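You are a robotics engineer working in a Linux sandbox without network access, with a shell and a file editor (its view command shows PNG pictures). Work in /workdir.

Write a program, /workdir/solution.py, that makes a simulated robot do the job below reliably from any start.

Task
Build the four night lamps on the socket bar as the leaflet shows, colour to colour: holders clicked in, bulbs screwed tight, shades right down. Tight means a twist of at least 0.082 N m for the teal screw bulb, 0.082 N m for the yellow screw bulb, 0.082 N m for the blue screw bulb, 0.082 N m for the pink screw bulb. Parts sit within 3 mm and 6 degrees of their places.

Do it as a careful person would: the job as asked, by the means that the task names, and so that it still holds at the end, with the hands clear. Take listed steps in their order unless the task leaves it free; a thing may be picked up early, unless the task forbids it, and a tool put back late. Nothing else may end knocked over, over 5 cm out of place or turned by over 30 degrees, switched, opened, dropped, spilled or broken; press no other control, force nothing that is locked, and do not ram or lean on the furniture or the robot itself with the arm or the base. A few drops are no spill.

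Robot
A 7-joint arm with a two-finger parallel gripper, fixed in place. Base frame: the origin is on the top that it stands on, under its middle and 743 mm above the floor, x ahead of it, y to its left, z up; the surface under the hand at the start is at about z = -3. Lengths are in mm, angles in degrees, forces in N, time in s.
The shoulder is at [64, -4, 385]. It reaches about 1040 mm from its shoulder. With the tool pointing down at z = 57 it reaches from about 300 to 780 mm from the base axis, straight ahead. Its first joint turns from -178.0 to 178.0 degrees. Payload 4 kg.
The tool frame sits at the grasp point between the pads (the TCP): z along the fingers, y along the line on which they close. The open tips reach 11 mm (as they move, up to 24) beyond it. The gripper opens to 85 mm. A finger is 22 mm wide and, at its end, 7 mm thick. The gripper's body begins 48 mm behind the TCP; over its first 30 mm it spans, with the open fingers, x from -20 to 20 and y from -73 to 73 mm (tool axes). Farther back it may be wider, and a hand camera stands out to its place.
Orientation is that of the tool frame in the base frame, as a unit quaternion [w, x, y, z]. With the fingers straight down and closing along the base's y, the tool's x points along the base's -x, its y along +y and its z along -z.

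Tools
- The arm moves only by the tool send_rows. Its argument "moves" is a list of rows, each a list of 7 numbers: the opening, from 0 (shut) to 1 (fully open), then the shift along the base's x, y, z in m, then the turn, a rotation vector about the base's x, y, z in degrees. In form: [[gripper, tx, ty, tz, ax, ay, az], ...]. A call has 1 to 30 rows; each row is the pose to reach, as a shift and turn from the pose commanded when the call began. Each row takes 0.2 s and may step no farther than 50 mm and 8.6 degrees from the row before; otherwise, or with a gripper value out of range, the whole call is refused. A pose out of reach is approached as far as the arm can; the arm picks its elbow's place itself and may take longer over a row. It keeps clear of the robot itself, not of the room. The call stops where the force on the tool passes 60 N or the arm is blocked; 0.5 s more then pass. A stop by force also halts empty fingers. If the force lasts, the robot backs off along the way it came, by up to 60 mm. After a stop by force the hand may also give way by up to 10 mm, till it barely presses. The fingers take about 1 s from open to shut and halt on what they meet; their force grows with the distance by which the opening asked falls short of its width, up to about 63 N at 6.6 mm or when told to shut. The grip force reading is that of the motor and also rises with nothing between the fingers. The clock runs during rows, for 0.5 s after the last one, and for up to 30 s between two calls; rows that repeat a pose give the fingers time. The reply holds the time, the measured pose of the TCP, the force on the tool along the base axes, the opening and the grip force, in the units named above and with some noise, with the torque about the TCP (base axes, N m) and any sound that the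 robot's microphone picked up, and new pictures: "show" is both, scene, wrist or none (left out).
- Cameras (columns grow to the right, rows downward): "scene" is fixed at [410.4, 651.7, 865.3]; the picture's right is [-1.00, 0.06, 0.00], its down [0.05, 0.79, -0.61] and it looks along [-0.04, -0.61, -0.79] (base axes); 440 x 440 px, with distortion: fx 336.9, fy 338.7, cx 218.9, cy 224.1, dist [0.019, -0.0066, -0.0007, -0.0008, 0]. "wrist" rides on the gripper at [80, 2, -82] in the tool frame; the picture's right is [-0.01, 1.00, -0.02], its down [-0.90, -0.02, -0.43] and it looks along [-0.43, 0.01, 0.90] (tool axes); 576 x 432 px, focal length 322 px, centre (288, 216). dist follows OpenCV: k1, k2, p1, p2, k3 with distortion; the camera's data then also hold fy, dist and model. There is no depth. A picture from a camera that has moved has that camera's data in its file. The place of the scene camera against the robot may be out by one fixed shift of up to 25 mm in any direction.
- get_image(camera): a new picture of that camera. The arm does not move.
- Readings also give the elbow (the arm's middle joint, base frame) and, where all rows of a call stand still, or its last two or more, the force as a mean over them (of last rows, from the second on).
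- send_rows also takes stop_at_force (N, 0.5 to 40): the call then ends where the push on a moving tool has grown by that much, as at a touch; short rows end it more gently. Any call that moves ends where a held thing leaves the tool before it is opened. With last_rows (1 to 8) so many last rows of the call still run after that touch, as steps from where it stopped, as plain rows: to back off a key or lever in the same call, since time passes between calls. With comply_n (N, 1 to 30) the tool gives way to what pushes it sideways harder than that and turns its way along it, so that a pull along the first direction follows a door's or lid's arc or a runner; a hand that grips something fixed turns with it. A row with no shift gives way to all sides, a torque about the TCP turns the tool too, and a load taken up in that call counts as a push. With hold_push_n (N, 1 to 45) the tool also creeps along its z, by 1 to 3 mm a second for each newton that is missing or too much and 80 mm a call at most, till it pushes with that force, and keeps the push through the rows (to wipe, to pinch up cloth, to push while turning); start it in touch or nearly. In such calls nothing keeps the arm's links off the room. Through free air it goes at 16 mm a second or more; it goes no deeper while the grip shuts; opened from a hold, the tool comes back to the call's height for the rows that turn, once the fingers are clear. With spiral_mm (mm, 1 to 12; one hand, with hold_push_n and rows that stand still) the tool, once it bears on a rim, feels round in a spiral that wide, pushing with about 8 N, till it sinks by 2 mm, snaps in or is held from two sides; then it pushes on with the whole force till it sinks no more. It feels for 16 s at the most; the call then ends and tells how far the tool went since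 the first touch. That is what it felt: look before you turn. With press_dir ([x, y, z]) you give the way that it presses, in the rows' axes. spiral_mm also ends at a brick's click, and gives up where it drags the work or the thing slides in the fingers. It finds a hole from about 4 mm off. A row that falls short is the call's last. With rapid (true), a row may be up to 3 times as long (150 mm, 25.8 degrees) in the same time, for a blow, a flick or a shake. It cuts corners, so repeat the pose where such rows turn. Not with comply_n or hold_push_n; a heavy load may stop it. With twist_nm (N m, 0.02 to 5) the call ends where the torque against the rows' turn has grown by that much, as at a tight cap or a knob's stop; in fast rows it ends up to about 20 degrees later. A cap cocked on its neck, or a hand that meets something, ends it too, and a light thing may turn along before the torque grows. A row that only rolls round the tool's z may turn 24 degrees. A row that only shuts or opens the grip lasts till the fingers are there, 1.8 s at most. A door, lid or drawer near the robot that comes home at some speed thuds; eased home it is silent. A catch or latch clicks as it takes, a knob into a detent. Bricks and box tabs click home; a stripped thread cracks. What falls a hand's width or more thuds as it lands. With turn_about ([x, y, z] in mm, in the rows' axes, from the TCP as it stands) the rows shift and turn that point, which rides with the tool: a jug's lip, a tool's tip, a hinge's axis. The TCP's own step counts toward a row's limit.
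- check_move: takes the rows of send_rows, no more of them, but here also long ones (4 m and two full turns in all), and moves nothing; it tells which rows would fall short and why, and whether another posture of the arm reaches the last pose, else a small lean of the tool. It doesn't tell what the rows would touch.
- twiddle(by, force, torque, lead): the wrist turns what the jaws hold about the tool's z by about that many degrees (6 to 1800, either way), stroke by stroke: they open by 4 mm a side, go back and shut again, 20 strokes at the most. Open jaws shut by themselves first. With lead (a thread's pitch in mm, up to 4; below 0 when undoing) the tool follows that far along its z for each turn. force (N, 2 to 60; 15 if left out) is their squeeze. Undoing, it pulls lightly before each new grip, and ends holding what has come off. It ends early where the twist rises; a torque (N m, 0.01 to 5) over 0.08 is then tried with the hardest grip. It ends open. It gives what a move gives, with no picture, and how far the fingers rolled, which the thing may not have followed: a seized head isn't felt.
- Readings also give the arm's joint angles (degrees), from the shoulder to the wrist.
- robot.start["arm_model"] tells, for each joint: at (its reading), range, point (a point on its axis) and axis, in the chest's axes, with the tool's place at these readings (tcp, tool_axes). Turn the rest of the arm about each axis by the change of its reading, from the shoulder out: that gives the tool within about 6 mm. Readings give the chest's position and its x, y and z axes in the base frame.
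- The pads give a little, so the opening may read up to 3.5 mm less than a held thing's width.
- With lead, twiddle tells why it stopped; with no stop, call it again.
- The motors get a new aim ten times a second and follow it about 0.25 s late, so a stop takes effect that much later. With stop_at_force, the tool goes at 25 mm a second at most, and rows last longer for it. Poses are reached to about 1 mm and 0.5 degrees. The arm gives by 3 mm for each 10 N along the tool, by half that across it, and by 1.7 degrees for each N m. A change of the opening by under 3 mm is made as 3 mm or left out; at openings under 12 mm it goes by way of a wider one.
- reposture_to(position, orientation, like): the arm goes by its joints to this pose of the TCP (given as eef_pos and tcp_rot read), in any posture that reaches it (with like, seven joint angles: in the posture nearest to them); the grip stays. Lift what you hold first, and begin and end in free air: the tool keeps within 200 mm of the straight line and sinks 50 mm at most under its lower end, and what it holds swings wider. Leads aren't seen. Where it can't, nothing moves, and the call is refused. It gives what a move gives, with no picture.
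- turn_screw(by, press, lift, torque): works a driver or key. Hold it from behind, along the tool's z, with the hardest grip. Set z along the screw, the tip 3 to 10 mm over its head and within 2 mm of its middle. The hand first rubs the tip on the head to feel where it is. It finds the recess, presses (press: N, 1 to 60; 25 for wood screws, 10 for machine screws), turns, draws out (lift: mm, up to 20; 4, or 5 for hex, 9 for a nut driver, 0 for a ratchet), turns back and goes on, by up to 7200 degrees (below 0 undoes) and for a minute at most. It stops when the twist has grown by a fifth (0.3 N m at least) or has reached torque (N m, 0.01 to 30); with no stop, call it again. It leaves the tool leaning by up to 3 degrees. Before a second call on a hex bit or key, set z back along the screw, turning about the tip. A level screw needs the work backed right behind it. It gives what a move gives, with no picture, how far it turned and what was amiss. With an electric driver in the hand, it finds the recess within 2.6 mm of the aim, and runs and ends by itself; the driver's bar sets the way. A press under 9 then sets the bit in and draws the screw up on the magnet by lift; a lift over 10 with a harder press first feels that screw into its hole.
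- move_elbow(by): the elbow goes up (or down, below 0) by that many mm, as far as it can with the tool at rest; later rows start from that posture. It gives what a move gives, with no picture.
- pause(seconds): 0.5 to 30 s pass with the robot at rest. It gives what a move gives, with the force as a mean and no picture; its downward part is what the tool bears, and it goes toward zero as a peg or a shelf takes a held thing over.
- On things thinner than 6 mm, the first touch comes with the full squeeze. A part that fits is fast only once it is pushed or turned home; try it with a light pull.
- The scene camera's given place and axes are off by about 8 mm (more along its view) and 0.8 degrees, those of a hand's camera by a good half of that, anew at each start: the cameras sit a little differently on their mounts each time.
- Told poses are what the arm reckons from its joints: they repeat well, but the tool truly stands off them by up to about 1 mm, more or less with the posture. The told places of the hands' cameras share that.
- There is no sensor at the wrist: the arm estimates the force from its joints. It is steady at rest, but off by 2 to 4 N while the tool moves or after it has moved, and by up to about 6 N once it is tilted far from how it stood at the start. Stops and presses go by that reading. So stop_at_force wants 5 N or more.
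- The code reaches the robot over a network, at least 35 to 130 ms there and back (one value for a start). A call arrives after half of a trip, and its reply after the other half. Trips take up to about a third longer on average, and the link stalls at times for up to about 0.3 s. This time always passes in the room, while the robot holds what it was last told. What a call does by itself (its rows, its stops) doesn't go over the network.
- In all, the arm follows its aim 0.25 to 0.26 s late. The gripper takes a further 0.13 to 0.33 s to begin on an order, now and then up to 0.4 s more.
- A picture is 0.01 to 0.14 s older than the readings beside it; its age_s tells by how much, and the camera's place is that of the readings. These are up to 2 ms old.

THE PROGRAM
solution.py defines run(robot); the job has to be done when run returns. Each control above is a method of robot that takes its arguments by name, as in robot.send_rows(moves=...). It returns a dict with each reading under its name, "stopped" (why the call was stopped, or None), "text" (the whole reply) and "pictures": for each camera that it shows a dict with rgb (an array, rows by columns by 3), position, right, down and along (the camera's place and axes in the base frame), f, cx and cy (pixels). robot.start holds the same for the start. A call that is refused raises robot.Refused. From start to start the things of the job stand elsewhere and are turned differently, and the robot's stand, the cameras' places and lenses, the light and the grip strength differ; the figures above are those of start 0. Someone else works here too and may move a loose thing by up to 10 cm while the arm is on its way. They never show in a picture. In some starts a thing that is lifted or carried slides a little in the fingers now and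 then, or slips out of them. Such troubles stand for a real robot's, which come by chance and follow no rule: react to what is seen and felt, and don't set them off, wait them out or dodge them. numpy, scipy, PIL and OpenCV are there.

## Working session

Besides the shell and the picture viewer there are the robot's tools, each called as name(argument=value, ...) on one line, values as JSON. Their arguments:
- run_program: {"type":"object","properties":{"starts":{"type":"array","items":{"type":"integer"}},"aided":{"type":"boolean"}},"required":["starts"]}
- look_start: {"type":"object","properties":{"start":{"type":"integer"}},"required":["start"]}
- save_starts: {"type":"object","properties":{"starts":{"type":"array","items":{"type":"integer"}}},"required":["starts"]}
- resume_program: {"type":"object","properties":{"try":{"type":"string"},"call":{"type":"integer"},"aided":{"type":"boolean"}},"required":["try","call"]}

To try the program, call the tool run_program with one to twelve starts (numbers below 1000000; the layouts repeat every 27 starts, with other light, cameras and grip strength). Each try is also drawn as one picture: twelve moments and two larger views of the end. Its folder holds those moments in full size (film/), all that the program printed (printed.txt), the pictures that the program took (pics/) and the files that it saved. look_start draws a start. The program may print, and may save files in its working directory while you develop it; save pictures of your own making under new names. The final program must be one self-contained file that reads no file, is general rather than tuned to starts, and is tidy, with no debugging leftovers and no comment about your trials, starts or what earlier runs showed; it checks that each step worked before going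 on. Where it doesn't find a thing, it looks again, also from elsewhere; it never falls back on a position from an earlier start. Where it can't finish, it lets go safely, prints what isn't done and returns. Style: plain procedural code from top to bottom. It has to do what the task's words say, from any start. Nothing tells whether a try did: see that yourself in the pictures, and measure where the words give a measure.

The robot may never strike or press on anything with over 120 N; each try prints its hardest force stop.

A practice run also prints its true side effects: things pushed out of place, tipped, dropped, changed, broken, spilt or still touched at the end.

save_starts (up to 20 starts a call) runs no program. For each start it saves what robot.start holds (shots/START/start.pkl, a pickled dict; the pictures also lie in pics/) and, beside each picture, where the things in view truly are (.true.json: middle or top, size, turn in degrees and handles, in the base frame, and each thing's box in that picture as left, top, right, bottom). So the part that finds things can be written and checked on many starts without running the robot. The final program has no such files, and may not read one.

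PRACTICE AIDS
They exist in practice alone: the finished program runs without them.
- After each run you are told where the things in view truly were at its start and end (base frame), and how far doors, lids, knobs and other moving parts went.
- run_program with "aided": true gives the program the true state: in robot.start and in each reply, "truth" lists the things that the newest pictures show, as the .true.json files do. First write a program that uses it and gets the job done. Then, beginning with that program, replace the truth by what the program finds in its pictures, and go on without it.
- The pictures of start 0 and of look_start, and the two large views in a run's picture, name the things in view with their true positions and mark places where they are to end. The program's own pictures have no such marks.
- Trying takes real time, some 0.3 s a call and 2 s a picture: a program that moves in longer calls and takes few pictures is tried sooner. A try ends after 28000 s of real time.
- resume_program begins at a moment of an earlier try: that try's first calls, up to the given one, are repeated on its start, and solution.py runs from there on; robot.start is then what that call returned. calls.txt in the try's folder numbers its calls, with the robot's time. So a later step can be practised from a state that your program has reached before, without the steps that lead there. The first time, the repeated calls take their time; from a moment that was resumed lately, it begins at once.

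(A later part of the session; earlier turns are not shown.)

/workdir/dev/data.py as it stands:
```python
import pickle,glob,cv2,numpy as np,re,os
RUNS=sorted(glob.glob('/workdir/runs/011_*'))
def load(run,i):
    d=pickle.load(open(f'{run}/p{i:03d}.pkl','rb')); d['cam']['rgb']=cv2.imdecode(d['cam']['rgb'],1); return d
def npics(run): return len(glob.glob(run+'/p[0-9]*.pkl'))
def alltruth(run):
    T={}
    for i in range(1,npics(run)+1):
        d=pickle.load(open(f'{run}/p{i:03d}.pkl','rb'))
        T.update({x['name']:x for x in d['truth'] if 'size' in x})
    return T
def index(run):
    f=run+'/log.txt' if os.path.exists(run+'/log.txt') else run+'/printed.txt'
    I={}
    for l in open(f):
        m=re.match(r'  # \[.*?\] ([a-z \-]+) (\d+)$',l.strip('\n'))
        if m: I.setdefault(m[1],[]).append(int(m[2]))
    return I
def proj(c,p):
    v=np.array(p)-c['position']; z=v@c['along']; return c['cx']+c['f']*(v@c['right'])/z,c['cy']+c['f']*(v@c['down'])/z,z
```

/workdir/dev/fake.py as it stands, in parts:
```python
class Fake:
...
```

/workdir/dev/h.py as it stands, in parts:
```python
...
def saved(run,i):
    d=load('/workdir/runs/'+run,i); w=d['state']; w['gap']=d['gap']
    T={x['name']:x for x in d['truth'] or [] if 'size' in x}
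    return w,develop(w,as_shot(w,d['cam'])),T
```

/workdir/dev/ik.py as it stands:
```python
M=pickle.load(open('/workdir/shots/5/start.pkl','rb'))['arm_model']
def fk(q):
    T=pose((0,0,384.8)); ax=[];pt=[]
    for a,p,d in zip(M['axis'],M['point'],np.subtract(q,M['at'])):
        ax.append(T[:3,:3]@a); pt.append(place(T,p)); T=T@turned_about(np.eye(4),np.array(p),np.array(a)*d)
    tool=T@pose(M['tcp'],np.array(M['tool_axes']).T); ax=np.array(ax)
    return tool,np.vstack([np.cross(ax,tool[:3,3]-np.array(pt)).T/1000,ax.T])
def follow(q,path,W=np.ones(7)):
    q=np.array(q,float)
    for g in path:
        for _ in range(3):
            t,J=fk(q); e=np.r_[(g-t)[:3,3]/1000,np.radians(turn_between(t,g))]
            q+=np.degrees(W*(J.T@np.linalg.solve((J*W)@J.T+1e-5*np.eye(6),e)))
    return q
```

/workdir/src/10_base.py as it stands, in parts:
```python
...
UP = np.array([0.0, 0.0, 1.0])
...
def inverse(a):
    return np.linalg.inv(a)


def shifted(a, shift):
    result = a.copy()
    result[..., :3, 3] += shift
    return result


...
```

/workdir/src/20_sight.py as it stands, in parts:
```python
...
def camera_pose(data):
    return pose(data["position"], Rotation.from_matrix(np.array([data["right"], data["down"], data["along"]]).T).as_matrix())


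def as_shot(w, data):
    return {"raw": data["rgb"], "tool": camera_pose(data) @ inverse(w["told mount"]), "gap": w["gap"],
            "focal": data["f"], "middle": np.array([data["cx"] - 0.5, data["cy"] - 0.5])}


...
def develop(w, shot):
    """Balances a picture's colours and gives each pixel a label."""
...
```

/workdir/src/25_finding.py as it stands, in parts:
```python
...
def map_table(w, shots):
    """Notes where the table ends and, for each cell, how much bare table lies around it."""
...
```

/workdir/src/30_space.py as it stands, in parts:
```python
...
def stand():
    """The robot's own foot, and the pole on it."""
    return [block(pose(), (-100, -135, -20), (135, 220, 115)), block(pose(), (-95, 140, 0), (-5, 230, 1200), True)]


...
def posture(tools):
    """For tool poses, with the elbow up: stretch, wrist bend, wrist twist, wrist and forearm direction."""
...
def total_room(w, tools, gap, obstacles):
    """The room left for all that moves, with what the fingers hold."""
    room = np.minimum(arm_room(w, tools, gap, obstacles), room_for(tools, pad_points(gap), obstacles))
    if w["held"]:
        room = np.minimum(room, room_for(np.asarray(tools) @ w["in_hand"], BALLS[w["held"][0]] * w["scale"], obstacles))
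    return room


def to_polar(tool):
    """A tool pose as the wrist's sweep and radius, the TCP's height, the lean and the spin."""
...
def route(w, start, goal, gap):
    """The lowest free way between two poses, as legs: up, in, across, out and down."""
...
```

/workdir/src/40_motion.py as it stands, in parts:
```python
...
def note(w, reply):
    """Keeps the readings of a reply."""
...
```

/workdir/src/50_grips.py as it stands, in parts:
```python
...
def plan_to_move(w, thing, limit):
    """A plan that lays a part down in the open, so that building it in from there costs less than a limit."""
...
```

run_program(starts=[31,39,45,46,47,48,52,54,55,56,57,60], aided=true)

```text
start 31: the program ran to its end; ended at 1221 s after 726 calls; force stops 0; side effects: none; picture: runs/014_start31/film.png
truly, at the start (base frame, mm): socket bar middle [355.0, 151.0, 16.0], turned -121.0 degrees; teal mini shade middle [270.0, -251.0, 42.0], turned 83.0 degrees; yellow mini shade middle [192.0, -90.0, 42.0], turned -125.0 degrees; blue mini shade middle [82.0, -268.0, 35.0], turned -175.0 degrees; pink mini shade middle [296.0, -142.0, 42.0], turned 52.0 degrees; teal plug-in holder middle [489.0, 379.0, 38.0], turned -121.0 degrees; teal screw bulb middle [592.0, 464.0, 22.0], turned -132.0 degrees; yellow plug-in holder middle [603.0, 311.0, 38.0], turned -116.0 degrees; yellow screw bulb middle [479.0, 491.0, 39.0], turned 21.0 degrees; blue plug-in holder middle [364.0, 450.0, 20.0], turned 26.0 degrees; blue screw bulb middle [647.0, 451.0, 14.0], turned 159.0 degrees; pink plug-in holder middle [546.0, 345.0, 38.0], turned -121.0 degrees; pink screw bulb middle [536.0, 457.0, 39.0], turned 61.0 degrees; night lamp leaflet middle [571.0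, 11.0, 124.0], turned -121.0 degrees; bulb board middle [541.0, 401.0, 13.0], turned -121.0 degrees
truly, at the end (base frame, mm): socket bar middle [355.0, 151.0, 16.0], turned -121.0 degrees; teal mini shade middle [436.0, 283.0, 84.0], turned 149.0 degrees; yellow mini shade middle [382.0, 194.0, 84.0], turned -121.0 degrees; blue mini shade middle [328.0, 106.0, 84.0], turned -121.0 degrees; pink mini shade middle [275.0, 18.0, 84.0], turned 59.0 degrees; teal screw bulb middle [435.0, 283.0, 84.0], turned 78.0 degrees; yellow plug-in holder middle [382.0, 195.0, 43.0], turned -121.0 degrees; yellow screw bulb middle [382.0, 195.0, 84.0], turned 93.0 degrees; blue plug-in holder middle [329.0, 106.0, 44.0], turned 59.0 degrees; blue screw bulb middle [328.0, 106.0, 84.0], turned 131.0 degrees; pink screw bulb middle [275.0, 18.0, 84.0], turned 132.0 degrees; night lamp leaflet middle [571.0, 11.0, 124.0], turned -121.0 degrees; shade board middle [214.0, -169.0, 3.0], turned -121.0 degrees
truly, parts that move: brown mailer left inner wall turns from 90 (shut) to 0 (open) degrees: 0 at the start, 0 to 0 on the way, 0 at the end
teal bulb: the fingers did not close on it squarely
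blue shade: it has moved
All four lamps are built.

start 39: the program ran to its end; ended at 1292 s after 806 calls; force stops 0; side effects: none; picture: runs/014_start39/film.png
truly, at the start (base frame, mm): socket bar middle [295.0, 133.0, 12.0], turned -100.0 degrees; teal mini shade middle [309.0, -161.0, 35.0], turned 141.0 degrees; yellow mini shade middle [197.0, -158.0, 35.0], turned -106.0 degrees; blue mini shade middle [8.0, -304.0, 27.0], turned 151.0 degrees; pink mini shade middle [294.0, -313.0, 35.0], turned -149.0 degrees; teal plug-in holder middle [335.0, 377.0, 31.0], turned -102.0 degrees; teal screw bulb middle [414.0, 400.0, 17.0], turned -110.0 degrees; yellow plug-in holder middle [452.0, 290.0, 16.0], turned 85.0 degrees; yellow screw bulb middle [294.0, 464.0, 31.0], turned 50.0 degrees; blue plug-in holder middle [278.0, 388.0, 31.0], turned -102.0 degrees; blue screw bulb middle [498.0, 468.0, 11.0], turned 13.0 degrees; pink plug-in holder middle [391.0, 365.0, 31.0], turned -102.0 degrees; pink screw bulb middle [376.0, 505.0, 9.0], turned 142.0 degrees; bulb board middle [370.0, 409.0, 10.0], turned -102.0 degrees
truly, at the end (base frame, mm): socket bar middle [295.0, 133.0, 12.0], turned -100.0 degrees; teal mini shade middle [317.0, 265.0, 70.0], turned 170.0 degrees; yellow mini shade middle [303.0, 178.0, 70.0], turned -100.0 degrees; blue mini shade middle [288.0, 90.0, 70.0], turned 170.0 degrees; pink mini shade middle [273.0, 3.0, 71.0], turned -99.0 degrees; teal screw bulb middle [318.0, 265.0, 71.0], turned -23.0 degrees; yellow plug-in holder middle [303.0, 177.0, 36.0], turned 80.0 degrees; yellow screw bulb middle [303.0, 177.0, 70.0], turned -41.0 degrees; blue plug-in holder middle [288.0, 90.0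, 36.0], turned -100.0 degrees; blue screw bulb middle [288.0, 90.0, 70.0], turned 19.0 degrees; pink screw bulb middle [273.0, 3.0, 71.0], turned -116.0 degrees; night lamp leaflet middle [553.0, 65.0, 128.0], turned -101.0 degrees; shade board middle [240.0, -223.0, 1.0], turned -102.0 degrees; bulb board middle [371.0, 409.0, 10.0], turned -102.0 degrees
blue shade: the arm did not get there (stopped in row 16: the held thing left the tool; the commanded pose is now the measured one)
All four lamps are built.

start 45: the program ran to its end; ended at 1845 s after 1004 calls; force stops 0; side effects: none; picture: runs/014_start45/film.png
truly, at the start (base frame, mm): socket bar middle [328.0, 209.0, 11.0], turned -101.0 degrees; teal mini shade middle [488.0, -207.0, 26.0], turned -170.0 degrees; yellow mini shade middle [241.0, -98.0, 35.0], turned -109.0 degrees; blue mini shade middle [234.0, -265.0, 32.0], turned 72.0 degrees; pink mini shade middle [350.0, -224.0, 35.0], turned -178.0 degrees; teal plug-in holder middle [382.0, 463.0, 30.0], turned -104.0 degrees; teal screw bulb middle [477.0, 580.0, 7.0], turned 48.0 degrees; yellow plug-in holder middle [547.0, 391.0, 15.0], turned 50.0 degrees; yellow screw bulb middle [344.0, 555.0, 31.0], turned 110.0 degrees; blue plug-in holder middle [325.0, 477.0, 30.0], turned -104.0 degrees; blue screw bulb middle [556.0, 593.0, 7.0], turned 68.0 degrees; pink plug-in holder middle [440.0, 449.0, 30.0], turned -104.0 degrees; pink screw bulb middle [411.0, 603.0, 7.0], turned -177.0 degrees; night lamp leaflet middle [579.0, 136.0, 132.0], turned -104.0 degrees; bulb board middle [421.0, 495.0, 8.0], turned -104.0 degrees
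truly, at the end (base frame, mm): socket bar middle [328.0, 209.0, 11.0], turned -102.0 degrees; teal mini shade middle [354.0, 344.0, 71.0], turned 168.0 degrees; yellow mini shade middle [337.0, 254.0, 71.0], turned -102.0 degrees; blue mini shade middle [318.0, 165.0, 71.0], turned 78.0 degrees; pink mini shade middle [301.0, 75.0, 71.0], turned 168.0 degrees; yellow plug-in holder middle [337.0, 254.0, 35.0], turned 78.0 degrees; yellow screw bulb middle [337.0, 254.0, 71.0], turned -18.0 degrees; blue plug-in holder middle [319.0, 165.0, 35.0], turned -102.0 degrees; blue screw bulb middle [319.0, 165.0, 71.0], turned -64.0 degrees; pink screw bulb middle [300.0, 75.0, 71.0], turned -160.0 degrees; night lamp leaflet middle [579.0, 136.0, 132.0], turned -104.0 degrees; shade board middle [286.0, -161.0, 0.0], turned -105.0 degrees; bulb board middle [421.0, 495.0, 8.0], turned -104.0 degrees
truly, parts that move: brown mailer left inner wall turns from 90 (shut) to 0 (open) degrees: 0 at the start, 0 to 0 on the way, 0 at the end
All four lamps are built.

start 46: the program ran to its end; ended at 264 s after 175 calls; force stops 0; side effects: none; picture: runs/014_start46/film.png
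truly, at the start (base frame, mm): socket bar middle [366.0, -20.0, 12.0], turned -133.0 degrees; teal mini shade middle [136.0, -407.0, 38.0], turned 60.0 degrees; yellow mini shade middle [157.0, -242.0, 38.0], turned -135.0 degrees; blue mini shade middle [81.0, -327.0, 38.0], turned 146.0 degrees; pink mini shade middle [290.0, -344.0, 38.0], turned -66.0 degrees; teal plug-in holder middle [544.0, 176.0, 34.0], turned -133.0 degrees; teal screw bulb middle [681.0, 272.0, 8.0], turned 70.0 degrees; yellow plug-in holder middle [593.0, 14.0, 16.0], turned -112.0 degrees; yellow screw bulb middle [557.0, 288.0, 34.0], turned -82.0 degrees; blue plug-in holder middle [440.0, 291.0, 16.0], turned -99.0 degrees; blue screw bulb middle [724.0, 230.0, 8.0], turned 59.0 degrees; pink plug-in holder middle [593.0, 130.0, 34.0], turned -133.0 degrees; pink screw bulb middle [606.0, 242.0, 34.0], turned 32.0 degrees; bulb board middle [599.0, 186.0, 9.0], turned -133.0 degrees
truly, at the end (base frame, mm): socket bar middle [366.0, -20.0, 12.0], turned -133.0 degrees; teal mini shade middle [136.0, -407.0, 38.0], turned 60.0 degrees; yellow mini shade middle [157.0, -242.0, 38.0], turned -135.0 degrees; blue mini shade middle [81.0, -327.0, 38.0], turned 146.0 degrees; pink mini shade middle [290.0, -344.0, 38.0], turned -66.0 degrees; teal plug-in holder middle [544.0, 176.0, 34.0], turned -133.0 degrees; yellow plug-in holder middle [346.0, 331.0, 13.0], turned 10.0 degrees; yellow screw bulb middle [557.0, 288.0, 34.0], turned -82.0 degrees; blue plug-in holder middle [440.0, 291.0, 16.0], turned -99.0 degrees; pink plug-in holder middle [593.0, 130.0, 34.0], turned -133.0 degrees; pink screw bulb middle [606.0, 242.0, 34.0], turned 32.0 degrees; night lamp leaflet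 middle [564.0, -205.0, 132.0], turned -133.0 degrees; bulb board middle [599.0, 186.0, 9.0], turned -133.0 degrees
h)
yellow holder: the arm did not get there (out of reach)
yellow holder: the arm did not get there (out of reach)
blue holder: the arm did not get there (out of reach)
blue holder: the arm did not get there (out of reach)
blue holder: the arm did not get there (out of reach)
blue holder: the arm did not get there (out of reach)
blue holder: the arm did not get there (out of reach)
blue holder: the arm did not get there (out of reach)
teal holder: the arm did not get there (out of reach)
teal holder: the arm did not get there (out of reach)
teal holder: the arm did not get there (out of reach)
teal holder: the arm did not get there (out of reach)
teal holder: the arm did not get there (out of reach)
teal holder: the arm did not get there (out of reach)
pink holder: the arm did not get there (out of reach)
pink holder: the arm did not get there (out of reach)
pink holder: the arm did not get there (out of reach)
pink holder: the arm did not get there (out of reach)
pink holder: the arm did not get there (out of reach)
pink holder: the arm did not get there (out of reach)
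yellow holder: the arm did not get there (out of reach)
yellow holder: the arm did not get there (out of reach)
yellow holder: the arm did not get there (out of reach)
yellow holder: the arm did not get there (out of reach)
yellow holder: the arm did not get there (out of reach)
yellow holder: the arm did not get there (out of reach)
blue holder: the arm did not get there (out of reach)
blue holder: the arm did not get there (out of reach)
blue holder: the arm did not get there (out of reach)
blue holder: the arm did not get there (out of reach)
blue holder: the arm did not get there (out of reach)
blue holder: the arm did not get there (out of reach)
teal holder: the arm did not get there (out of reach)
teal holder: the arm did not get there (out of reach)
teal holder: the arm did not get there (out of reach)
teal holder: the arm did not get there (out of reach)
teal holder: the arm did not get there (out of reach)
teal holder: the arm did not get there (out of reach)
pink holder: the arm did not get there (out of reach)
pink holder: the arm did not get there (out of reach)
pink holder: the arm did not get there (out of reach)
pink holder: the arm did not get there (out of reach)
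pink holder: the arm did not get there (out of reach)
Not done: teal holder, yellow holder, blue holder, pink holder, teal bulb, yellow bulb, blue bulb, pink bulb, teal shade, yellow shade, blue shade, pink shade

start 47: the program ran to its end; ended at 1181 s after 698 calls; force stops 0; side effects: none; picture: runs/014_start47/film.png
truly, at the start (base frame, mm): socket bar middle [294.0, 50.0, 14.0], turned -83.0 degrees; teal mini shade middle [508.0, -306.0, 29.0], turned -26.0 degrees; yellow mini shade middle [243.0, -253.0, 39.0], turned -93.0 degrees; blue mini shade middle [123.0, -360.0, 29.0], turned -23.0 degrees; pink mini shade middle [386.0, -226.0, 39.0], turned 103.0 degrees; teal plug-in holder middle [264.0, 302.0, 33.0], turned -89.0 degrees; teal screw bulb middle [323.0, 384.0, 34.0], turned 175.0 degrees; yellow plug-in holder middle [477.0, 359.0, 18.0], turned -27.0 degrees; yellow screw bulb middle [203.0, 383.0, 34.0], turned -114.0 degrees; blue plug-in holder middle [204.0, 301.0, 33.0], turned -89.0 degrees; blue screw bulb middle [354.0, 485.0, 11.0], turned 142.0 degrees; pink plug-in holder middle [324.0, 302.0, 33.0], turned -89.0 degrees; pink screw bulb middle [289.0, 463.0, 11.0], turned 32.0 degrees; bulb board middle [293.0, 343.0, 11.0], turned -89.0 degrees; night lamp leaflet middle [544.0, 28.0, 132.0], turned -87.0 degrees
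truly, at the end (base frame, mm): socket bar middle [294.0, 50.0, 14.0], turned -83.0 degrees; teal mini shade middle [279.0, 189.0, 75.0], turned 6.0 degrees; yellow mini shade middle [289.0, 96.0, 75.0], turned -84.0 degrees; blue mini shade middle [299.0, 4.0, 75.0], turned 7.0 degrees; pink mini shade middle [311.0, -89.0, 75.0], turned 97.0 degrees; teal screw bulb middle [278.0, 188.0, 75.0], turned 172.0 degrees; yellow plug-in holder middle [289.0, 96.0, 39.0], turned -83.0 degrees; yellow screw bulb middle [289.0, 96.0, 75.0], turned -117.0 degrees; blue plug-in holder middle [300.0, 4.0, 38.0], turned -83.0 degrees; blue screw bulb middle [300.0, 4.0, 75.0], turned 80.0 degrees; pink plug-in holder middle [311.0, -88.0, 38.0], turned -83.0 degrees; pink screw bulb middle [311.0, -88.0, 75.0], turned 74.0 degrees; night lamp leaflet middle [544.0, 28.0, 132.0], turned -87.0 degrees; bulb board middle [293.0, 343.0, 11.0], turned -89.0 degrees
All four lamps are built.

start 48: the program ran to its end; ended at 1479 s after 850 calls; force stops 0; side effects: none; picture: runs/014_start48/film.png
truly, at the start (base frame, mm): socket bar middle [308.0, -147.0, 6.0], turned -150.0 degrees; teal mini shade middle [-17.0, -568.0, 22.0], turned -50.0 degrees; yellow mini shade middle [35.0, -263.0, 32.0], turned -152.0 degrees; blue mini shade middle [53.0, -398.0, 32.0], turned -149.0 degrees; pink mini shade middle [-52.0, -324.0, 32.0], turned -85.0 degrees; teal plug-in holder middle [529.0, 4.0, 27.0], turned -147.0 degrees; teal screw bulb middle [634.0, -2.0, 28.0], turned -37.0 degrees; yellow plug-in holder middle [509.0, -194.0, 8.0], turned -112.0 degrees; yellow screw bulb middle [565.0, 103.0, 28.0], turned -25.0 degrees; blue plug-in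 holder middle [446.0, 140.0, 11.0], turned 80.0 degrees; blue screw bulb middle [646.0, -83.0, 12.0], turned 36.0 degrees; pink plug-in holder middle [563.0, -49.0, 27.0], turned -147.0 degrees; pink screw bulb middle [600.0, 50.0, 28.0], turned -53.0 degrees; bulb board middle [582.0, 1.0, 4.0], turned -147.0 degrees; night lamp leaflet middle [414.0, -386.0, 123.0], turned -152.0 degrees
truly, at the end (base frame, mm): socket bar middle [308.0, -147.0, 6.0], turned -150.0 degrees; teal mini shade middle [434.0, -74.0, 70.0], turned -60.0 degrees; yellow mini shade middle [350.0, -123.0, 70.0], turned -149.0 degrees; blue mini shade middle [266.0, -171.0, 70.0], turned -150.0 degrees; pink mini shade middle [182.0, -222.0, 70.0], turned -60.0 degrees; teal screw bulb middle [434.0, -74.0, 70.0], turned -37.0 degrees; yellow plug-in holder middle [350.0, -123.0, 32.0], turned 30.0 degrees; yellow screw bulb middle [350.0, -123.0, 70.0], turned -24.0 degrees; blue plug-in holder middle [266.0, -172.0, 32.0], turned -150.0 degrees; blue screw bulb middle [266.0, -172.0, 70.0], turned 10.0 degrees; pink screw bulb middle [182.0, -221.0, 70.0], turned -52.0 degrees; night lamp leaflet middle [414.0, -386.0, 123.0], turned -152.0 degrees; shade board middle [23.0, -338.0, -5.0], turned -148.0 degrees
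All four lamps are built.

start 52: the program crashed; ended at 0 s after 0 calls; force stops 0; side effects: none; picture: runs/014_start52/film.png
truly, at the start (base frame, mm): socket bar middle [172.0, 271.0, 9.0], turned -86.0 degrees; teal mini shade middle [330.0, -12.0, 35.0], turned 109.0 degrees; yellow mini shade middle [199.0, -31.0, 35.0], turned -83.0 degrees; blue mini shade middle [165.0, -238.0, 28.0], turned -168.0 degrees; pink mini shade middle [335.0, -102.0, 35.0], turned 91.0 degrees; teal plug-in holder middle [110.0, 530.0, 30.0], turned -81.0 degrees; teal screw bulb middle [148.0, 754.0, 6.0], turned -98.0 degrees; yellow plug-in holder middle [293.0, 568.0, 13.0], turned 25.0 degrees; yellow screw bulb middle [32.0, 607.0, 31.0], turned -113.0 degrees; blue plug-in holder middle [46.0, 519.0, 30.0], turned -81.0 degrees; blue screw bulb middle [286.0, 665.0, 5.0], turned -47.0 degrees; pink plug-in holder middle [175.0, 540.0, 30.0], turned -81.0 degrees; pink screw bulb middle [65.0, 684.0, 6.0], turned -114.0 degrees
truly, at the end (base frame, mm): socket bar middle [172.0, 271.0, 9.0], turned -86.0 degrees; teal mini shade middle [330.0, -12.0, 35.0], turned 109.0 degrees; yellow mini shade middle [199.0, -31.0, 35.0], turned -83.0 degrees; blue mini shade middle [165.0, -238.0, 28.0], turned -168.0 degrees; pink mini shade middle [335.0, -102.0, 35.0], turned 91.0 degrees; teal plug-in holder middle [110.0, 530.0, 30.0], turned -81.0 degrees; teal screw bulb middle [148.0, 754.0, 6.0], turned -98.0 degrees; yellow plug-in holder middle [293.0, 568.0, 13.0], turned 25.0 degrees; yellow screw bulb middle [32.0, 607.0, 31.0], turned -113.0 degrees; blue plug-in holder middle [46.0, 519.0, 30.0], turned -81.0 degrees; blue screw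 bulb middle [286.0, 665.0, 5.0], turned -47.0 degrees; pink plug-in holder middle [175.0, 540.0, 30.0], turned -81.0 degrees; pink screw bulb middle [65.0, 684.0, 6.0], turned -114.0 degrees
Traceback (most recent call last):
  File "solution.py", line 1553, in run
    get_bearings(w)
    ~~~~~~~~~~~~^^^
  File "solution.py", line 1005, in get_bearings
    shots = survey(w)
  File "solution.py", line 985, in survey
    travel(w, from_polar((sweep, 350, 410, lean[1], -8 - lean[0], spin)), WIDE)
    ~~~~~~^^^^^^^^^^^^^^^^^^^^^^^^^^^^^^^^^^^^^^^^^^^^^^^^^^^^^^^^^^^^^^^^^^^^^
  File "solution.py", line 902, in travel
    raise Setback("no free way for the arm")
<run_path>.Setback: no free way for the arm

start 54: the program ran to its end; ended at 1143 s after 719 calls; force stops 0; side effects: none; picture: runs/014_start54/film.png
truly, at the start (base frame, mm): socket bar middle [388.0, -26.0, 13.0], turned -142.0 degrees; teal mini shade middle [98.0, -410.0, 34.0], turned 44.0 degrees; yellow mini shade middle [139.0, -178.0, 37.0], turned -146.0 degrees; blue mini shade middle [-3.0, -365.0, 28.0], turned 128.0 degrees; pink mini shade middle [242.0, -263.0, 37.0], turned 138.0 degrees; teal plug-in holder middle [586.0, 140.0, 33.0], turned -142.0 degrees; teal screw bulb middle [760.0, 132.0, 11.0], turned 69.0 degrees; yellow plug-in holder middle [661.0, 45.0, 33.0], turned 38.0 degrees; yellow screw bulb middle [614.0, 239.0, 33.0], turned -166.0 degrees; blue plug-in holder middle [549.0, 188.0, 33.0], turned -142.0 degrees; blue screw bulb middle [793.0, 31.0, 10.0], turned -163.0 degrees; pink plug-in holder middle [624.0, 92.0, 33.0], turned -142.0 degrees; pink screw bulb middle [688.0, 257.0, 9.0], turned -34.0 degrees; night lamp leaflet middle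 [535.0, -228.0, 126.0], turned -141.0 degrees
truly, at the end (base frame, mm): socket bar middle [389.0, -27.0, 13.0], turned -142.0 degrees; teal mini shade middle [500.0, 61.0, 74.0], turned 38.0 degrees; yellow mini shade middle [426.0, 2.0, 74.0], turned -142.0 degrees; blue mini shade middle [352.0, -56.0, 74.0], turned 128.0 degrees; pink mini shade middle [278.0, -114.0, 74.0], turned 128.0 degrees; teal screw bulb middle [500.0, 61.0, 75.0], turned -63.0 degrees; yellow plug-in holder middle [426.0, 2.0, 38.0], turned 38.0 degrees; yellow screw bulb middle [426.0, 2.0, 75.0], turned -148.0 degrees; blue plug-in holder middle [352.0, -56.0, 38.0], turned -142.0 degrees; blue screw bulb middle [352.0, -56.0, 75.0], turned 61.0 degrees; pink screw bulb middle [278.0, -114.0, 74.0], turned -27.0 degrees; night lamp leaflet middle [535.0, -228.0, 126.0], turned -141.0 degrees; shade board middle [130.0, -256.0, 1.0], turned -142.0 degrees
truly, parts that move: brown mailer left inner wall turns from 90 (shut) to 0 (open) degrees: 0 at the start, 0 to 0 on the way, 0 at the end
teal bulb: the socket bar is not where it was
All four lamps are built.

start 55: the program ran to its end; ended at 1327 s after 809 calls; force stops 0; side effects: none; picture: runs/014_start55/film.png
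truly, at the start (base frame, mm): socket bar middle [286.0, 154.0, 14.0], turned -94.0 degrees; teal mini shade middle [263.0, -286.0, 38.0], turned -56.0 degrees; yellow mini shade middle [182.0, -146.0, 38.0], turned -103.0 degrees; pink mini shade middle [307.0, -211.0, 38.0], turned 7.0 degrees; teal plug-in holder middle [297.0, 405.0, 34.0], turned -100.0 degrees; teal screw bulb middle [343.0, 531.0, 11.0], turned 113.0 degrees; yellow plug-in holder middle [412.0, 384.0, 34.0], turned 80.0 degrees; yellow screw bulb middle [254.0, 493.0, 34.0], turned -97.0 degrees; blue plug-in holder middle [147.0, 400.0, 18.0], turned -81.0 degrees; blue screw bulb middle [426.0, 462.0, 34.0], turned -112.0 degrees; pink plug-in holder middle [355.0, 394.0, 34.0], turned -100.0 degrees; pink screw bulb middle [283.0, 454.0, 20.0], turned -174.0 degrees; night lamp leaflet middle [519.0, 97.0, 130.0], turned -101.0 degrees; bulb board middle [333.0, 438.0, 12.0], turned -100.0 degrees
truly, at the end (base frame, mm): socket bar middle [286.0, 153.0, 14.0], turned -94.0 degrees; teal mini shade middle [295.0, 288.0, 74.0], turned -4.0 degrees; yellow mini shade middle [289.0, 198.0, 74.0], turned -94.0 degrees; blue mini shade middle [283.0, 109.0, 74.0], turned -5.0 degrees; pink mini shade middle [276.0, 18.0, 74.0], turned -4.0 degrees; teal screw bulb middle [295.0, 288.0, 74.0], turned -84.0 degrees; yellow plug-in holder middle [289.0, 198.0, 38.0], turned 86.0 degrees; yellow screw bulb middle [289.0, 198.0, 74.0], turned 111.0 degrees; blue plug-in holder middle [283.0, 108.0, 38.0], turned 86.0 degrees; blue screw bulb middle [283.0, 108.0, 74.0], turned 96.0 degrees; pink screw bulb middle [276.0, 18.0, 74.0], turned -177.0 degrees; night lamp leaflet middle [519.0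, 97.0, 130.0], turned -101.0 degrees; shade board middle [232.0, -205.0, 4.0], turned -99.0 degrees; bulb board middle [333.0, 438.0, 12.0], turned -100.0 degrees
truly, parts that move: brown mailer left inner wall turns from 90 (shut) to 0 (open) degrees: 0 at the start, 0 to 0 on the way, 0 at the end
blue holder: it did not come up
All four lamps are built.

start 56: the program ran to its end; ended at 4171 s after 2946 calls; force stops 0; side effects: none; picture: runs/014_start56/film.png
truly, at the start (base frame, mm): socket bar middle [310.0, 20.0, 12.0], turned -123.0 degrees; teal mini shade middle [7.0, -374.0, 28.0], turned 170.0 degrees; yellow mini shade middle [139.0, -217.0, 37.0], turned -128.0 degrees; blue mini shade middle [252.0, -313.0, 37.0], turned -46.0 degrees; pink mini shade middle [93.0, -305.0, 37.0], turned -54.0 degrees; teal plug-in holder middle [475.0, 238.0, 33.0], turned -125.0 degrees; teal screw bulb middle [574.0, 272.0, 33.0], turned -138.0 degrees; yellow plug-in holder middle [712.0, 64.0, 17.0], turned 121.0 degrees; yellow screw bulb middle [472.0, 343.0, 33.0], turned -18.0 degrees; blue plug-in holder middle [424.0, 274.0, 33.0], turned -125.0 degrees; blue screw bulb middle [649.0, 296.0, 9.0], turned 122.0 degrees; pink plug-in holder middle [526.0, 203.0, 33.0], turned -125.0 degrees; pink screw bulb middle [584.0, 364.0, 9.0], turned -115.0 degrees; bulb board middle [524.0, 255.0, 10.0], turned -125.0 degrees
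truly, at the end (base frame, mm): socket bar middle [311.0, 20.0, 12.0], turned -123.0 degrees; teal mini shade middle [7.0, -374.0, 28.0], turned 170.0 degrees; yellow mini shade middle [337.0, 60.0, 75.0], turned -123.0 degrees; blue mini shade middle [284.0, -20.0, 75.0], turned -33.0 degrees; pink mini shade middle [232.0, -100.0, 75.0], turned -33.0 degrees; teal plug-in holder middle [390.0, 142.0, 38.0], turned -123.0 degrees; teal screw bulb middle [574.0, 272.0, 33.0], turned -138.0 degrees; yellow screw bulb middle [337.0, 60.0, 76.0], turned 62.0 degrees; blue plug-in holder middle [284.0, -20.0, 38.0], turned -123.0 degrees; blue screw bulb middle [284.0, -20.0, 76.0], turned 144.0 degrees; pink screw bulb middle [232.0, -100.0, 76.0], turned 134.0 degrees; night lamp leaflet middle [520.0, -149.0, 121.0], turned -133.0 degrees; bulb board middle [524.0, 255.0, 10.0], turned -125.0 degrees
teal bulb: it is nowhere to be seen
teal bulb: it is nowhere to be seen
teal bulb: it is nowhere to be seen
teal bulb: it is nowhere to be seen
teal bulb: it is nowhere to be seen
teal bulb: it is nowhere to be seen
teal bulb: it is nowhere to be seen
teal bulb: it is nowhere to be seen
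teal bulb: it is nowhere to be seen
teal bulb: it is nowhere to be seen
teal bulb: it is nowhere to be seen
teal bulb: it is nowhere to be seen
Not done: teal bulb, teal shade

start 57: the program ran to its end; ended at 3943 s after 2890 calls; force stops 0; side effects: none; picture: runs/014_start57/film.png
truly, at the start (base frame, mm): socket bar middle [375.0, -11.0, 9.0], turned -130.0 degrees; teal mini shade middle [275.0, -260.0, 34.0], turned 125.0 degrees; yellow mini shade middle [158.0, -198.0, 34.0], turned -135.0 degrees; blue mini shade middle [-5.0, -353.0, 25.0], turned -154.0 degrees; pink mini shade middle [155.0, -358.0, 34.0], turned -43.0 degrees; teal plug-in holder middle [533.0, 204.0, 30.0], turned -131.0 degrees; teal screw bulb middle [636.0, 227.0, 30.0], turned 67.0 degrees; yellow plug-in holder middle [552.0, 19.0, 14.0], turned -63.0 degrees; yellow screw bulb middle [589.0, 268.0, 30.0], turned -77.0 degrees; blue plug-in holder middle [486.0, 245.0, 30.0], turned -131.0 degrees; blue screw bulb middle [684.0, 186.0, 30.0], turned -129.0 degrees; pink plug-in holder middle [581.0, 163.0, 30.0], turned -131.0 degrees; pink screw bulb middle [541.0, 309.0, 30.0], turned -152.0 degrees; night lamp leaflet middle [557.0, -190.0, 133.0], turned -131.0 degrees
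truly, at the end (base frame, mm): socket bar middle [375.0, -11.0, 9.0], turned -130.0 degrees; teal mini shade middle [275.0, -260.0, 34.0], turned 125.0 degrees; yellow mini shade middle [158.0, -198.0, 34.0], turned -135.0 degrees; blue mini shade middle [344.0, -47.0, 73.0], turned -130.0 degrees; pink mini shade middle [282.0, -122.0, 73.0], turned -40.0 degrees; teal plug-in holder middle [468.0, 102.0, 35.0], turned -130.0 degrees; teal screw bulb middle [637.0, 226.0, 30.0], turned 67.0 degrees; yellow plug-in holder middle [358.0, 350.0, 13.0], turned 103.0 degrees; yellow screw bulb middle [589.0, 268.0, 30.0], turned -77.0 degrees; blue plug-in holder middle [344.0, -48.0, 35.0], turned -130.0 degrees; blue screw bulb middle [344.0, -48.0, 73.0], turned -3.0 degrees; pink screw bulb middle [282.0, -122.0, 73.0], turned -24.0 degrees; night lamp leaflet middle [557.0, -190.0, 133.0], turned -131.0 degrees; bulb board middle [585.0, 216.0, 7.0], turned -131.0 degrees
truly, parts that move: brown mailer left inner wall turns from 90 (shut) to 0 (open) degrees: 0 at the start, 0 to 0 on the way, 0 at the end
teal bulb: it is nowhere to be seen
teal bulb: it is nowhere to be seen
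teal bulb: it is nowhere to be seen
teal bulb: it is nowhere to be seen
teal bulb: it is nowhere to be seen
teal bulb: it is nowhere to be seen
blue bulb: it is nowhere to be seen
blue bulb: it is nowhere to be seen
teal bulb: it is nowhere to be seen
teal bulb: it is nowhere to be seen
teal bulb: it is nowhere to be seen
teal bulb: the fingers did not close on it squarely
teal bulb: it is nowhere to be seen
teal bulb: it is nowhere to be seen
Not done: yellow holder, teal bulb, yellow bulb, teal shade, yellow shade

start 60: the program crashed; ended at 27 s after 22 calls; force stops 0; side effects: none; picture: runs/014_start60/film.png
truly, at the start (base frame, mm): socket bar middle [379.0, 9.0, 11.0], turned -128.0 degrees; yellow mini shade middle [158.0, -191.0, 35.0], turned -134.0 degrees; blue mini shade middle [2.0, -346.0, 26.0], turned 59.0 degrees; pink mini shade middle [257.0, -282.0, 35.0], turned 81.0 degrees; teal plug-in holder middle [544.0, 207.0, 30.0], turned -130.0 degrees; teal screw bulb middle [766.0, 277.0, 7.0], turned 99.0 degrees; yellow plug-in holder middle [707.0, 97.0, 15.0], turned 151.0 degrees; yellow screw bulb middle [551.0, 306.0, 31.0], turned -178.0 degrees; blue plug-in holder middle [499.0, 245.0, 30.0], turned -130.0 degrees; blue screw bulb middle [787.0, 169.0, 8.0], turned -12.0 degrees; pink plug-in holder middle [589.0, 169.0, 30.0], turned -130.0 degrees; pink screw bulb middle [662.0, 326.0, 7.0], turned 134.0 degrees; night lamp leaflet middle [569.0, -170.0, 118.0], turned -118.0 degrees
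truly, at the end (base frame, mm): socket bar middle [379.0, 9.0, 11.0], turned -128.0 degrees; teal mini shade middle [76.0, -448.0, 26.0], turned -126.0 degrees; yellow mini shade middle [158.0, -191.0, 35.0], turned -134.0 degrees; blue mini shade middle [2.0, -346.0, 26.0], turned 59.0 degrees; pink mini shade middle [257.0, -282.0, 35.0], turned 81.0 degrees; teal plug-in holder middle [544.0, 207.0, 30.0], turned -130.0 degrees; teal screw bulb middle [766.0, 277.0, 7.0], turned 99.0 degrees; yellow plug-in holder middle [707.0, 97.0, 15.0], turned 151.0 degrees; yellow screw bulb middle [551.0, 306.0, 31.0], turned -178.0 degrees; blue plug-in holder middle [499.0, 245.0, 30.0], turned -130.0 degrees; blue screw bulb middle [787.0, 169.0, 8.0], turned -12.0 degrees; pink plug-in holder middle [589.0, 169.0, 30.0], turned -130.0 degrees; pink screw bulb middle [662.0, 326.0, 7.0], turned 134.0 degrees; shade board middle [168.0, -269.0, 0.0], turned -130.0 degrees
Traceback (most recent call last):
  File "solution.py", line 1553, in run
    get_bearings(w)
    ~~~~~~~~~~~~^^^
  File "solution.py", line 1010, in get_bearings
    bar, w["scale"] = find_bar(w, shots)
                      ~~~~~~~~^^^^^^^^^^
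  File "solution.py", line 488, in find_bar
    raise Setback("the socket bar is not in sight")
<run_path>.Setback: the socket bar is not in sight
```

```bash
cd /workdir; for r in 31 39 45 47 48 54 55 56 57; do tail -1 runs/014_start$r/log.txt; done; grep -v "candidates\|ERR ('bar" runs/014_start46/log.txt | grep -m2 -B14 SETBACK | sed "s/  */ /g; s/ F \[.*g\([0-9]\)/ g\1/" | cut -c1-220; cat > /tmp/a.py <<'EOF'
exec(open('/workdir/dev/h.py').read())
for i in range(27):
    S=pickle.load(open('shots/%d/start.pkl'%i,'rb')); w={'heard':'','held':None,'at':{},'fixtures':stand()}; note(w,S); w['mount']=inverse(w['tool'])@camera_pose(S['pictures']['wrist'])
    r=total_room(w,[w['tool']],85,stand())
    if r<30: print(i,S['eef_pos'],S['joint angles'],r)
EOF
python3 /tmp/a.py
```

```text
  # [1220|1511|81|p138] FINAL
  # [1292|1595|86|p147] FINAL
  # [1844|2274|83|p143] FINAL
  # [1181|1380|67|p128] FINAL
  # [1479|1758|179|p157] FINAL
  # [1142|1410|60|p137] FINAL
  # [1327|1597|70|p143] FINAL
  # [4171|3807|192|p807] FINAL
  # [3943|3685|310|p800] FINAL
 . t70 n10 [584.2, 6.4, 108.8] e [-0.1 0.2 -0.3] J [16, 53, 13, 85, 5, 47, 29] g85.0 85.0 0.0 
 . t73 n12 [543.7, -17.1, 88.4] e [-0.1 -0.6 0.4] J [-29, 51, -16, 108, -40, 20, 34] g85.0 85.0 0.1 
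 . t76 n8 [519.2, 43.0, 58.3] e [ 0.1 0.7 -0.3] J [0, 63, -22, 135, -35, -64, -16] g85.0 85.0 0.1 
 . t79 n4 [523.9, 59.6, 58.7] e [-0.2 0.6 -0. ] J [19, 60, -15, 124, -63, -55, -3] g85.0 85.0 0.1 
 ERR ('holder', 1) at [601. 12. 14.] err [0.2 1.2 0.7] tilt 106.1/105 yawerr 0.4
 # [79|112|23|p20] plan 5.79 of 111 pick [ 10. 489. 27. -14. -8. -30.] put [ 42. 446. 28. 15. 1. 93.] 41.94 59.94
 . t90 n7 [597.1, 21.7, 71.8] e [-0. -0.2 -0.2] J [-7, 57, -29, 96, -114, -42, 96] g59.9 60.5 0.0 
 # [90|115|23|p21] last look 0.65 [0.33 0.08 0.01]
 ERR ('holder', 1) at [601. 12. 14.] err [0.2 1.2 0.7] tilt 106.1/105 yawerr 0.4
 . t93 n11 {'stop_at_force': 12} [594.3, 15.7, 27.4] e [-0.5 -0.5 -0. ] J [-6, 61, -25, 96, -109, -37, 91] g59.9 60.5 0.1 
 . t95 n1 [594.5, 16.5, 27.7] e [-0.3 0.3 0.3] J [-6, 61, -25, 96, -109, -37, 91] g33.9 42.1 57.5 
 . t96 n1 [594.5, 16.5, 27.7] e [-0.3 0.3 0.3] J [-6, 61, -25, 96, -109, -37, 91] g33.9 42.1 57.6 
 . t98 n7 [595.0, 16.4, 72.3] e [ 0.2 0.2 -0.1] J [-8, 57, -29, 97, -113, -41, 96] g33.9 42.1 58.0 IH [-0.5 1.3 1.4] t106/105
 . t106 n41 [272.8, 248.2, 92.5] e [ -62.8 -106.2 40. ] J [-5, 106, -104, 129, -87, -99, 175] g33.9 42.1 57.0 IH [-0.3 0. 1.4] t108/107
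 # [106|131|23|p21] SETBACK the arm did not get there (out of reach)
 # [106|131|23|p21] ===== yellow holder 4
 . t107 n4 [272.9, 247.9, 122.4] e [ 0.1 -0.3 -0.1] J [-5, 99, -105, 129, -93, -96, 173] g33.9 42.1 57.6 IH [-0.8 -0.4 1.2] t109/107
 . t109 n8 [281.8, 259.9, 113.9] e [-52.4 -93.8 59.9] J [2, 114, -121, 126, -87, -117, 175] g33.9 42.1 57.8 IH [ 0.6 -0.7 1. ] t108/107
 # [109|135|23|p21] SETBACK the arm did not get there (out of reach)
25 [-86.2, 451.3, 288.8] [97.9, 29.7, -15.1, 90.7, 8.5, 60.8, 64.7] [18.79]
```

```bash
cd /workdir; cat >> dev/h.py <<'EOF'
def revive(run,i):
    w,s,T=saved(run,i)
    if 'Fake' not in globals(): exec(open('/workdir/dev/fake.py').read(),globals())
    w['robot']=Fake(w); w['robot'].start=pickle.load(open('/workdir/shots/5/start.pkl','rb'))
    sh=[develop(w,as_shot(dict(w,gap=85),load('/workdir/runs/'+run,k)['cam'])) for k in range(1,12)]; map_table(w,sh)
    return w,s,T
EOF
cat > /tmp/a.py <<'EOF'
exec(open('/workdir/dev/h.py').read()); exec(open('/workdir/dev/ik.py').read())
w,s,T=revive('014_start46',20); w2,_,_=saved('014_start46',21); t=('holder',1); w['at']=w2['at']
c,pick,put,width,op=plan_to_move(w,t,np.inf); print(to_polar(pick),to_polar(put),posture([pick,put])[2])
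there=route(w,w['aim'],shifted(pick,45*UP),op); back=route(w,shifted(pick,45*UP),shifted(put,70*UP),width)
q=w['joints']
for leg in there+[[pick]]+back:
    for k in range(0,len(leg),5): q=follow(q,leg[k:k+5]); print(len(leg),q.round())
EOF
python3 /tmp/a.py
```

```text
[  9.64 488.75  27.44 -13.8   -7.73 -30.23] [ 41.87 446.14  27.5   14.98   0.82  93.13] [ 27.19 -90.67]
2 [ 19.  61. -16. 124. -63. -56.  -3.]
2 [ 19.  61. -16. 124. -63. -56.  -3.]
9 [ 12.  54. -12. 112. -88. -35.  44.]
9 [  -6.   56.  -25.   97. -117.  -39.   98.]
2 [  -6.   56.  -25.   97. -117.  -39.   98.]
2 [  -6.   56.  -25.   97. -117.  -39.   98.]
1 [  -4.   60.  -21.   97. -113.  -34.   93.]
3 [  -7.   54.  -26.   97. -119.  -40.  101.]
4 [  -6.   50.  -23.  108. -115.  -35.   93.]
17 [  -6.   53.  -37.  107. -116.  -40.  126.]
17 [  -4.   59.  -52.  107. -115.  -46.  164.]
17 [   1.   68.  -64.  107. -114.  -51.  202.]
17 [   4.   71.  -68.  107. -113.  -52.  216.]
2 [   4.   72.  -69.  105. -113.  -53.  217.]
2 [   4.   72.  -69.  105. -113.  -53.  217.]
```

```bash
cd /workdir; for r in 56 57; do awk '/===== teal bulb 5/{f=1} f' runs/014_start$r/log.txt | grep "candidates" | head -4; done;  awk '/===== blue bulb 5/{f=1} f' runs/014_start57/log.txt | grep "candidates" | head -3; awk '/===== yellow holder 5/{f=1} /===== teal holder/{exit} f' runs/014_start57/log.txt | grep -v "^    \. \|candidates" | cut -c1-200 | head -30
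```

```text
  # [674|823|62|p83] candidates ('bulb', 0) [(0.56, [574.0, 272.0, 43.0])]
  # [674|823|62|p83] candidates ('bulb', 0) [(0.62, [575.0, 275.0, 42.0])]
  # [677|825|62|p84] candidates ('bulb', 0) [(0.54, [574.0, 272.0, 35.0])]
  # [688|835|63|p87] candidates ('bulb', 0) [(0.56, [573.0, 272.0, 43.0])]
  # [708|871|195|p98] candidates ('bulb', 0) [(0.55, [637.0, 228.0, 41.0])]
  # [708|871|195|p98] candidates ('bulb', 0) [(0.61, [637.0, 232.0, 41.0])]
  # [714|876|195|p99] candidates ('bulb', 0) [(0.57, [637.0, 228.0, 37.0])]
  # [724|885|195|p102] candidates ('bulb', 0) [(0.55, [637.0, 228.0, 40.0])]
  # [2058|2126|244|p404] candidates ('bulb', 2) [(0.54, [684.0, 187.0, 41.0])]
  # [2058|2126|244|p404] candidates ('bulb', 2) [(0.59, [686.0, 187.0, 40.0])]
  # [2063|2130|244|p405] candidates ('bulb', 2) [(0.57, [684.0, 187.0, 36.0])]
  # [53|76|12|p16] ===== yellow holder 5
  # [62|83|12|p17] elbow [-24.0, 50.2, -26.4, 106.8, -170.7, -21.3, 116.8] 0.43
  # [74|91|12|p17] reposture [-6.8, 7.4, -0.4, 115.2, 0.2, 37.2, -0.1]
      ERR ('holder', 1) at [560.  19.  11.] err [-0.1  0.6 -0.7] tilt 105.6/105 yawerr -2.2
  # [81|149|29|p20] plan 6.4 of 2056 pick [ 11. 512.  25. -13.   4. -12.] put [ 49. 477.  26.   0.   5.  85.] 39.37 57.37
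  # [100|152|29|p21] last look 0.62 [-0.39  0.03 -0.04]
      ERR ('holder', 1) at [560.  19.  11.] err [-0.1  0.6 -0.7] tilt 105.6/105 yawerr -2.2
  # [121|173|29|p21] ===== yellow holder 4
  # [132|185|30|p24] elbow [47.8, 46.7, -5.8, 139.2, -0.6, -32.0, -73.5] 0.27
      ERR ('holder', 1) at [347. 343.  11.] err [-0.1  0.  -1.2] tilt 104.2/105 yawerr -1.5
  # [133|187|31|p25] links not clear
  # [133|188|31|p25] plan 7.25 of 8 pick [  75.  527.   21.  -34.   22. -122.] put [ 12. 635.  64. -10.  63.   9.] 29.22 47.22
  # [133|209|44|p25] plan 5.14 of 4033 pick [ 50. 396.  24.  -0.  -9. -94.] put [ 52. 475.  26.  -3.   4. -53.] 39.37 57.37
  # [148|211|44|p26] last look 0.75 [-0.14 -0.02  0.03]
      ERR ('holder', 1) at [347. 343.  11.] err [-0.1  0.  -1.2] tilt 104.2/105 yawerr -1.5
  # [164|225|44|p26] ===== yellow holder 3
      ERR ('holder', 1) at [351. 346.  11.] err [-0.   0.3 -0.6] tilt 104.6/105 yawerr -1.6
  # [178|239|45|p30] elbow [38.9, 49.7, -10.1, 96.7, -3.8, 43.8, -43.2] 0.22
  # [178|239|45|p30] links not clear
  # [178|266|62|p30] plan 4.18 of 6610 pick [ 45. 421.  25.   7.  -6. -42.] put [ 42. 398.  26.  11.  -9. -38.] 39.37 57.37
  # [196|268|62|p31] last look 0.66 [ 0.08  0.22 -0.02]
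      ERR ('holder', 1) at [351. 346.  11.] err [-0.   0.3 -0.6] tilt 104.6/105 yawerr -1.6
  # [210|282|62|p31] ===== yellow holder 2
  # [222|294|63|p34] elbow [65.2, 46.0, 16.7, 138.1, 4.3, -25.0, 63.0] 0.34
      ERR ('holder', 1) at [350. 350.  11.] err [ 0.7  0.6 -0.1] tilt 103.8/104 yawerr -1.0
  # [225|297|63|p35] links not clear
  # [225|323|78|p35] plan 4.23 of 6369 pick [ 49. 460.  25.   1.   0. -46.] put [ 42. 398.  26.  11.  -9. -38.] 39.37 57.37
  # [243|326|78|p36] last look 0.64 [-0.04 -0.22 -0.02]
      ERR ('holder', 1) at [350. 350.  11.] err [ 0.7  0.6 -0.1] tilt 103.8/104 yawerr -1.0
  # [258|340|78|p36] ===== yellow holder 1
```

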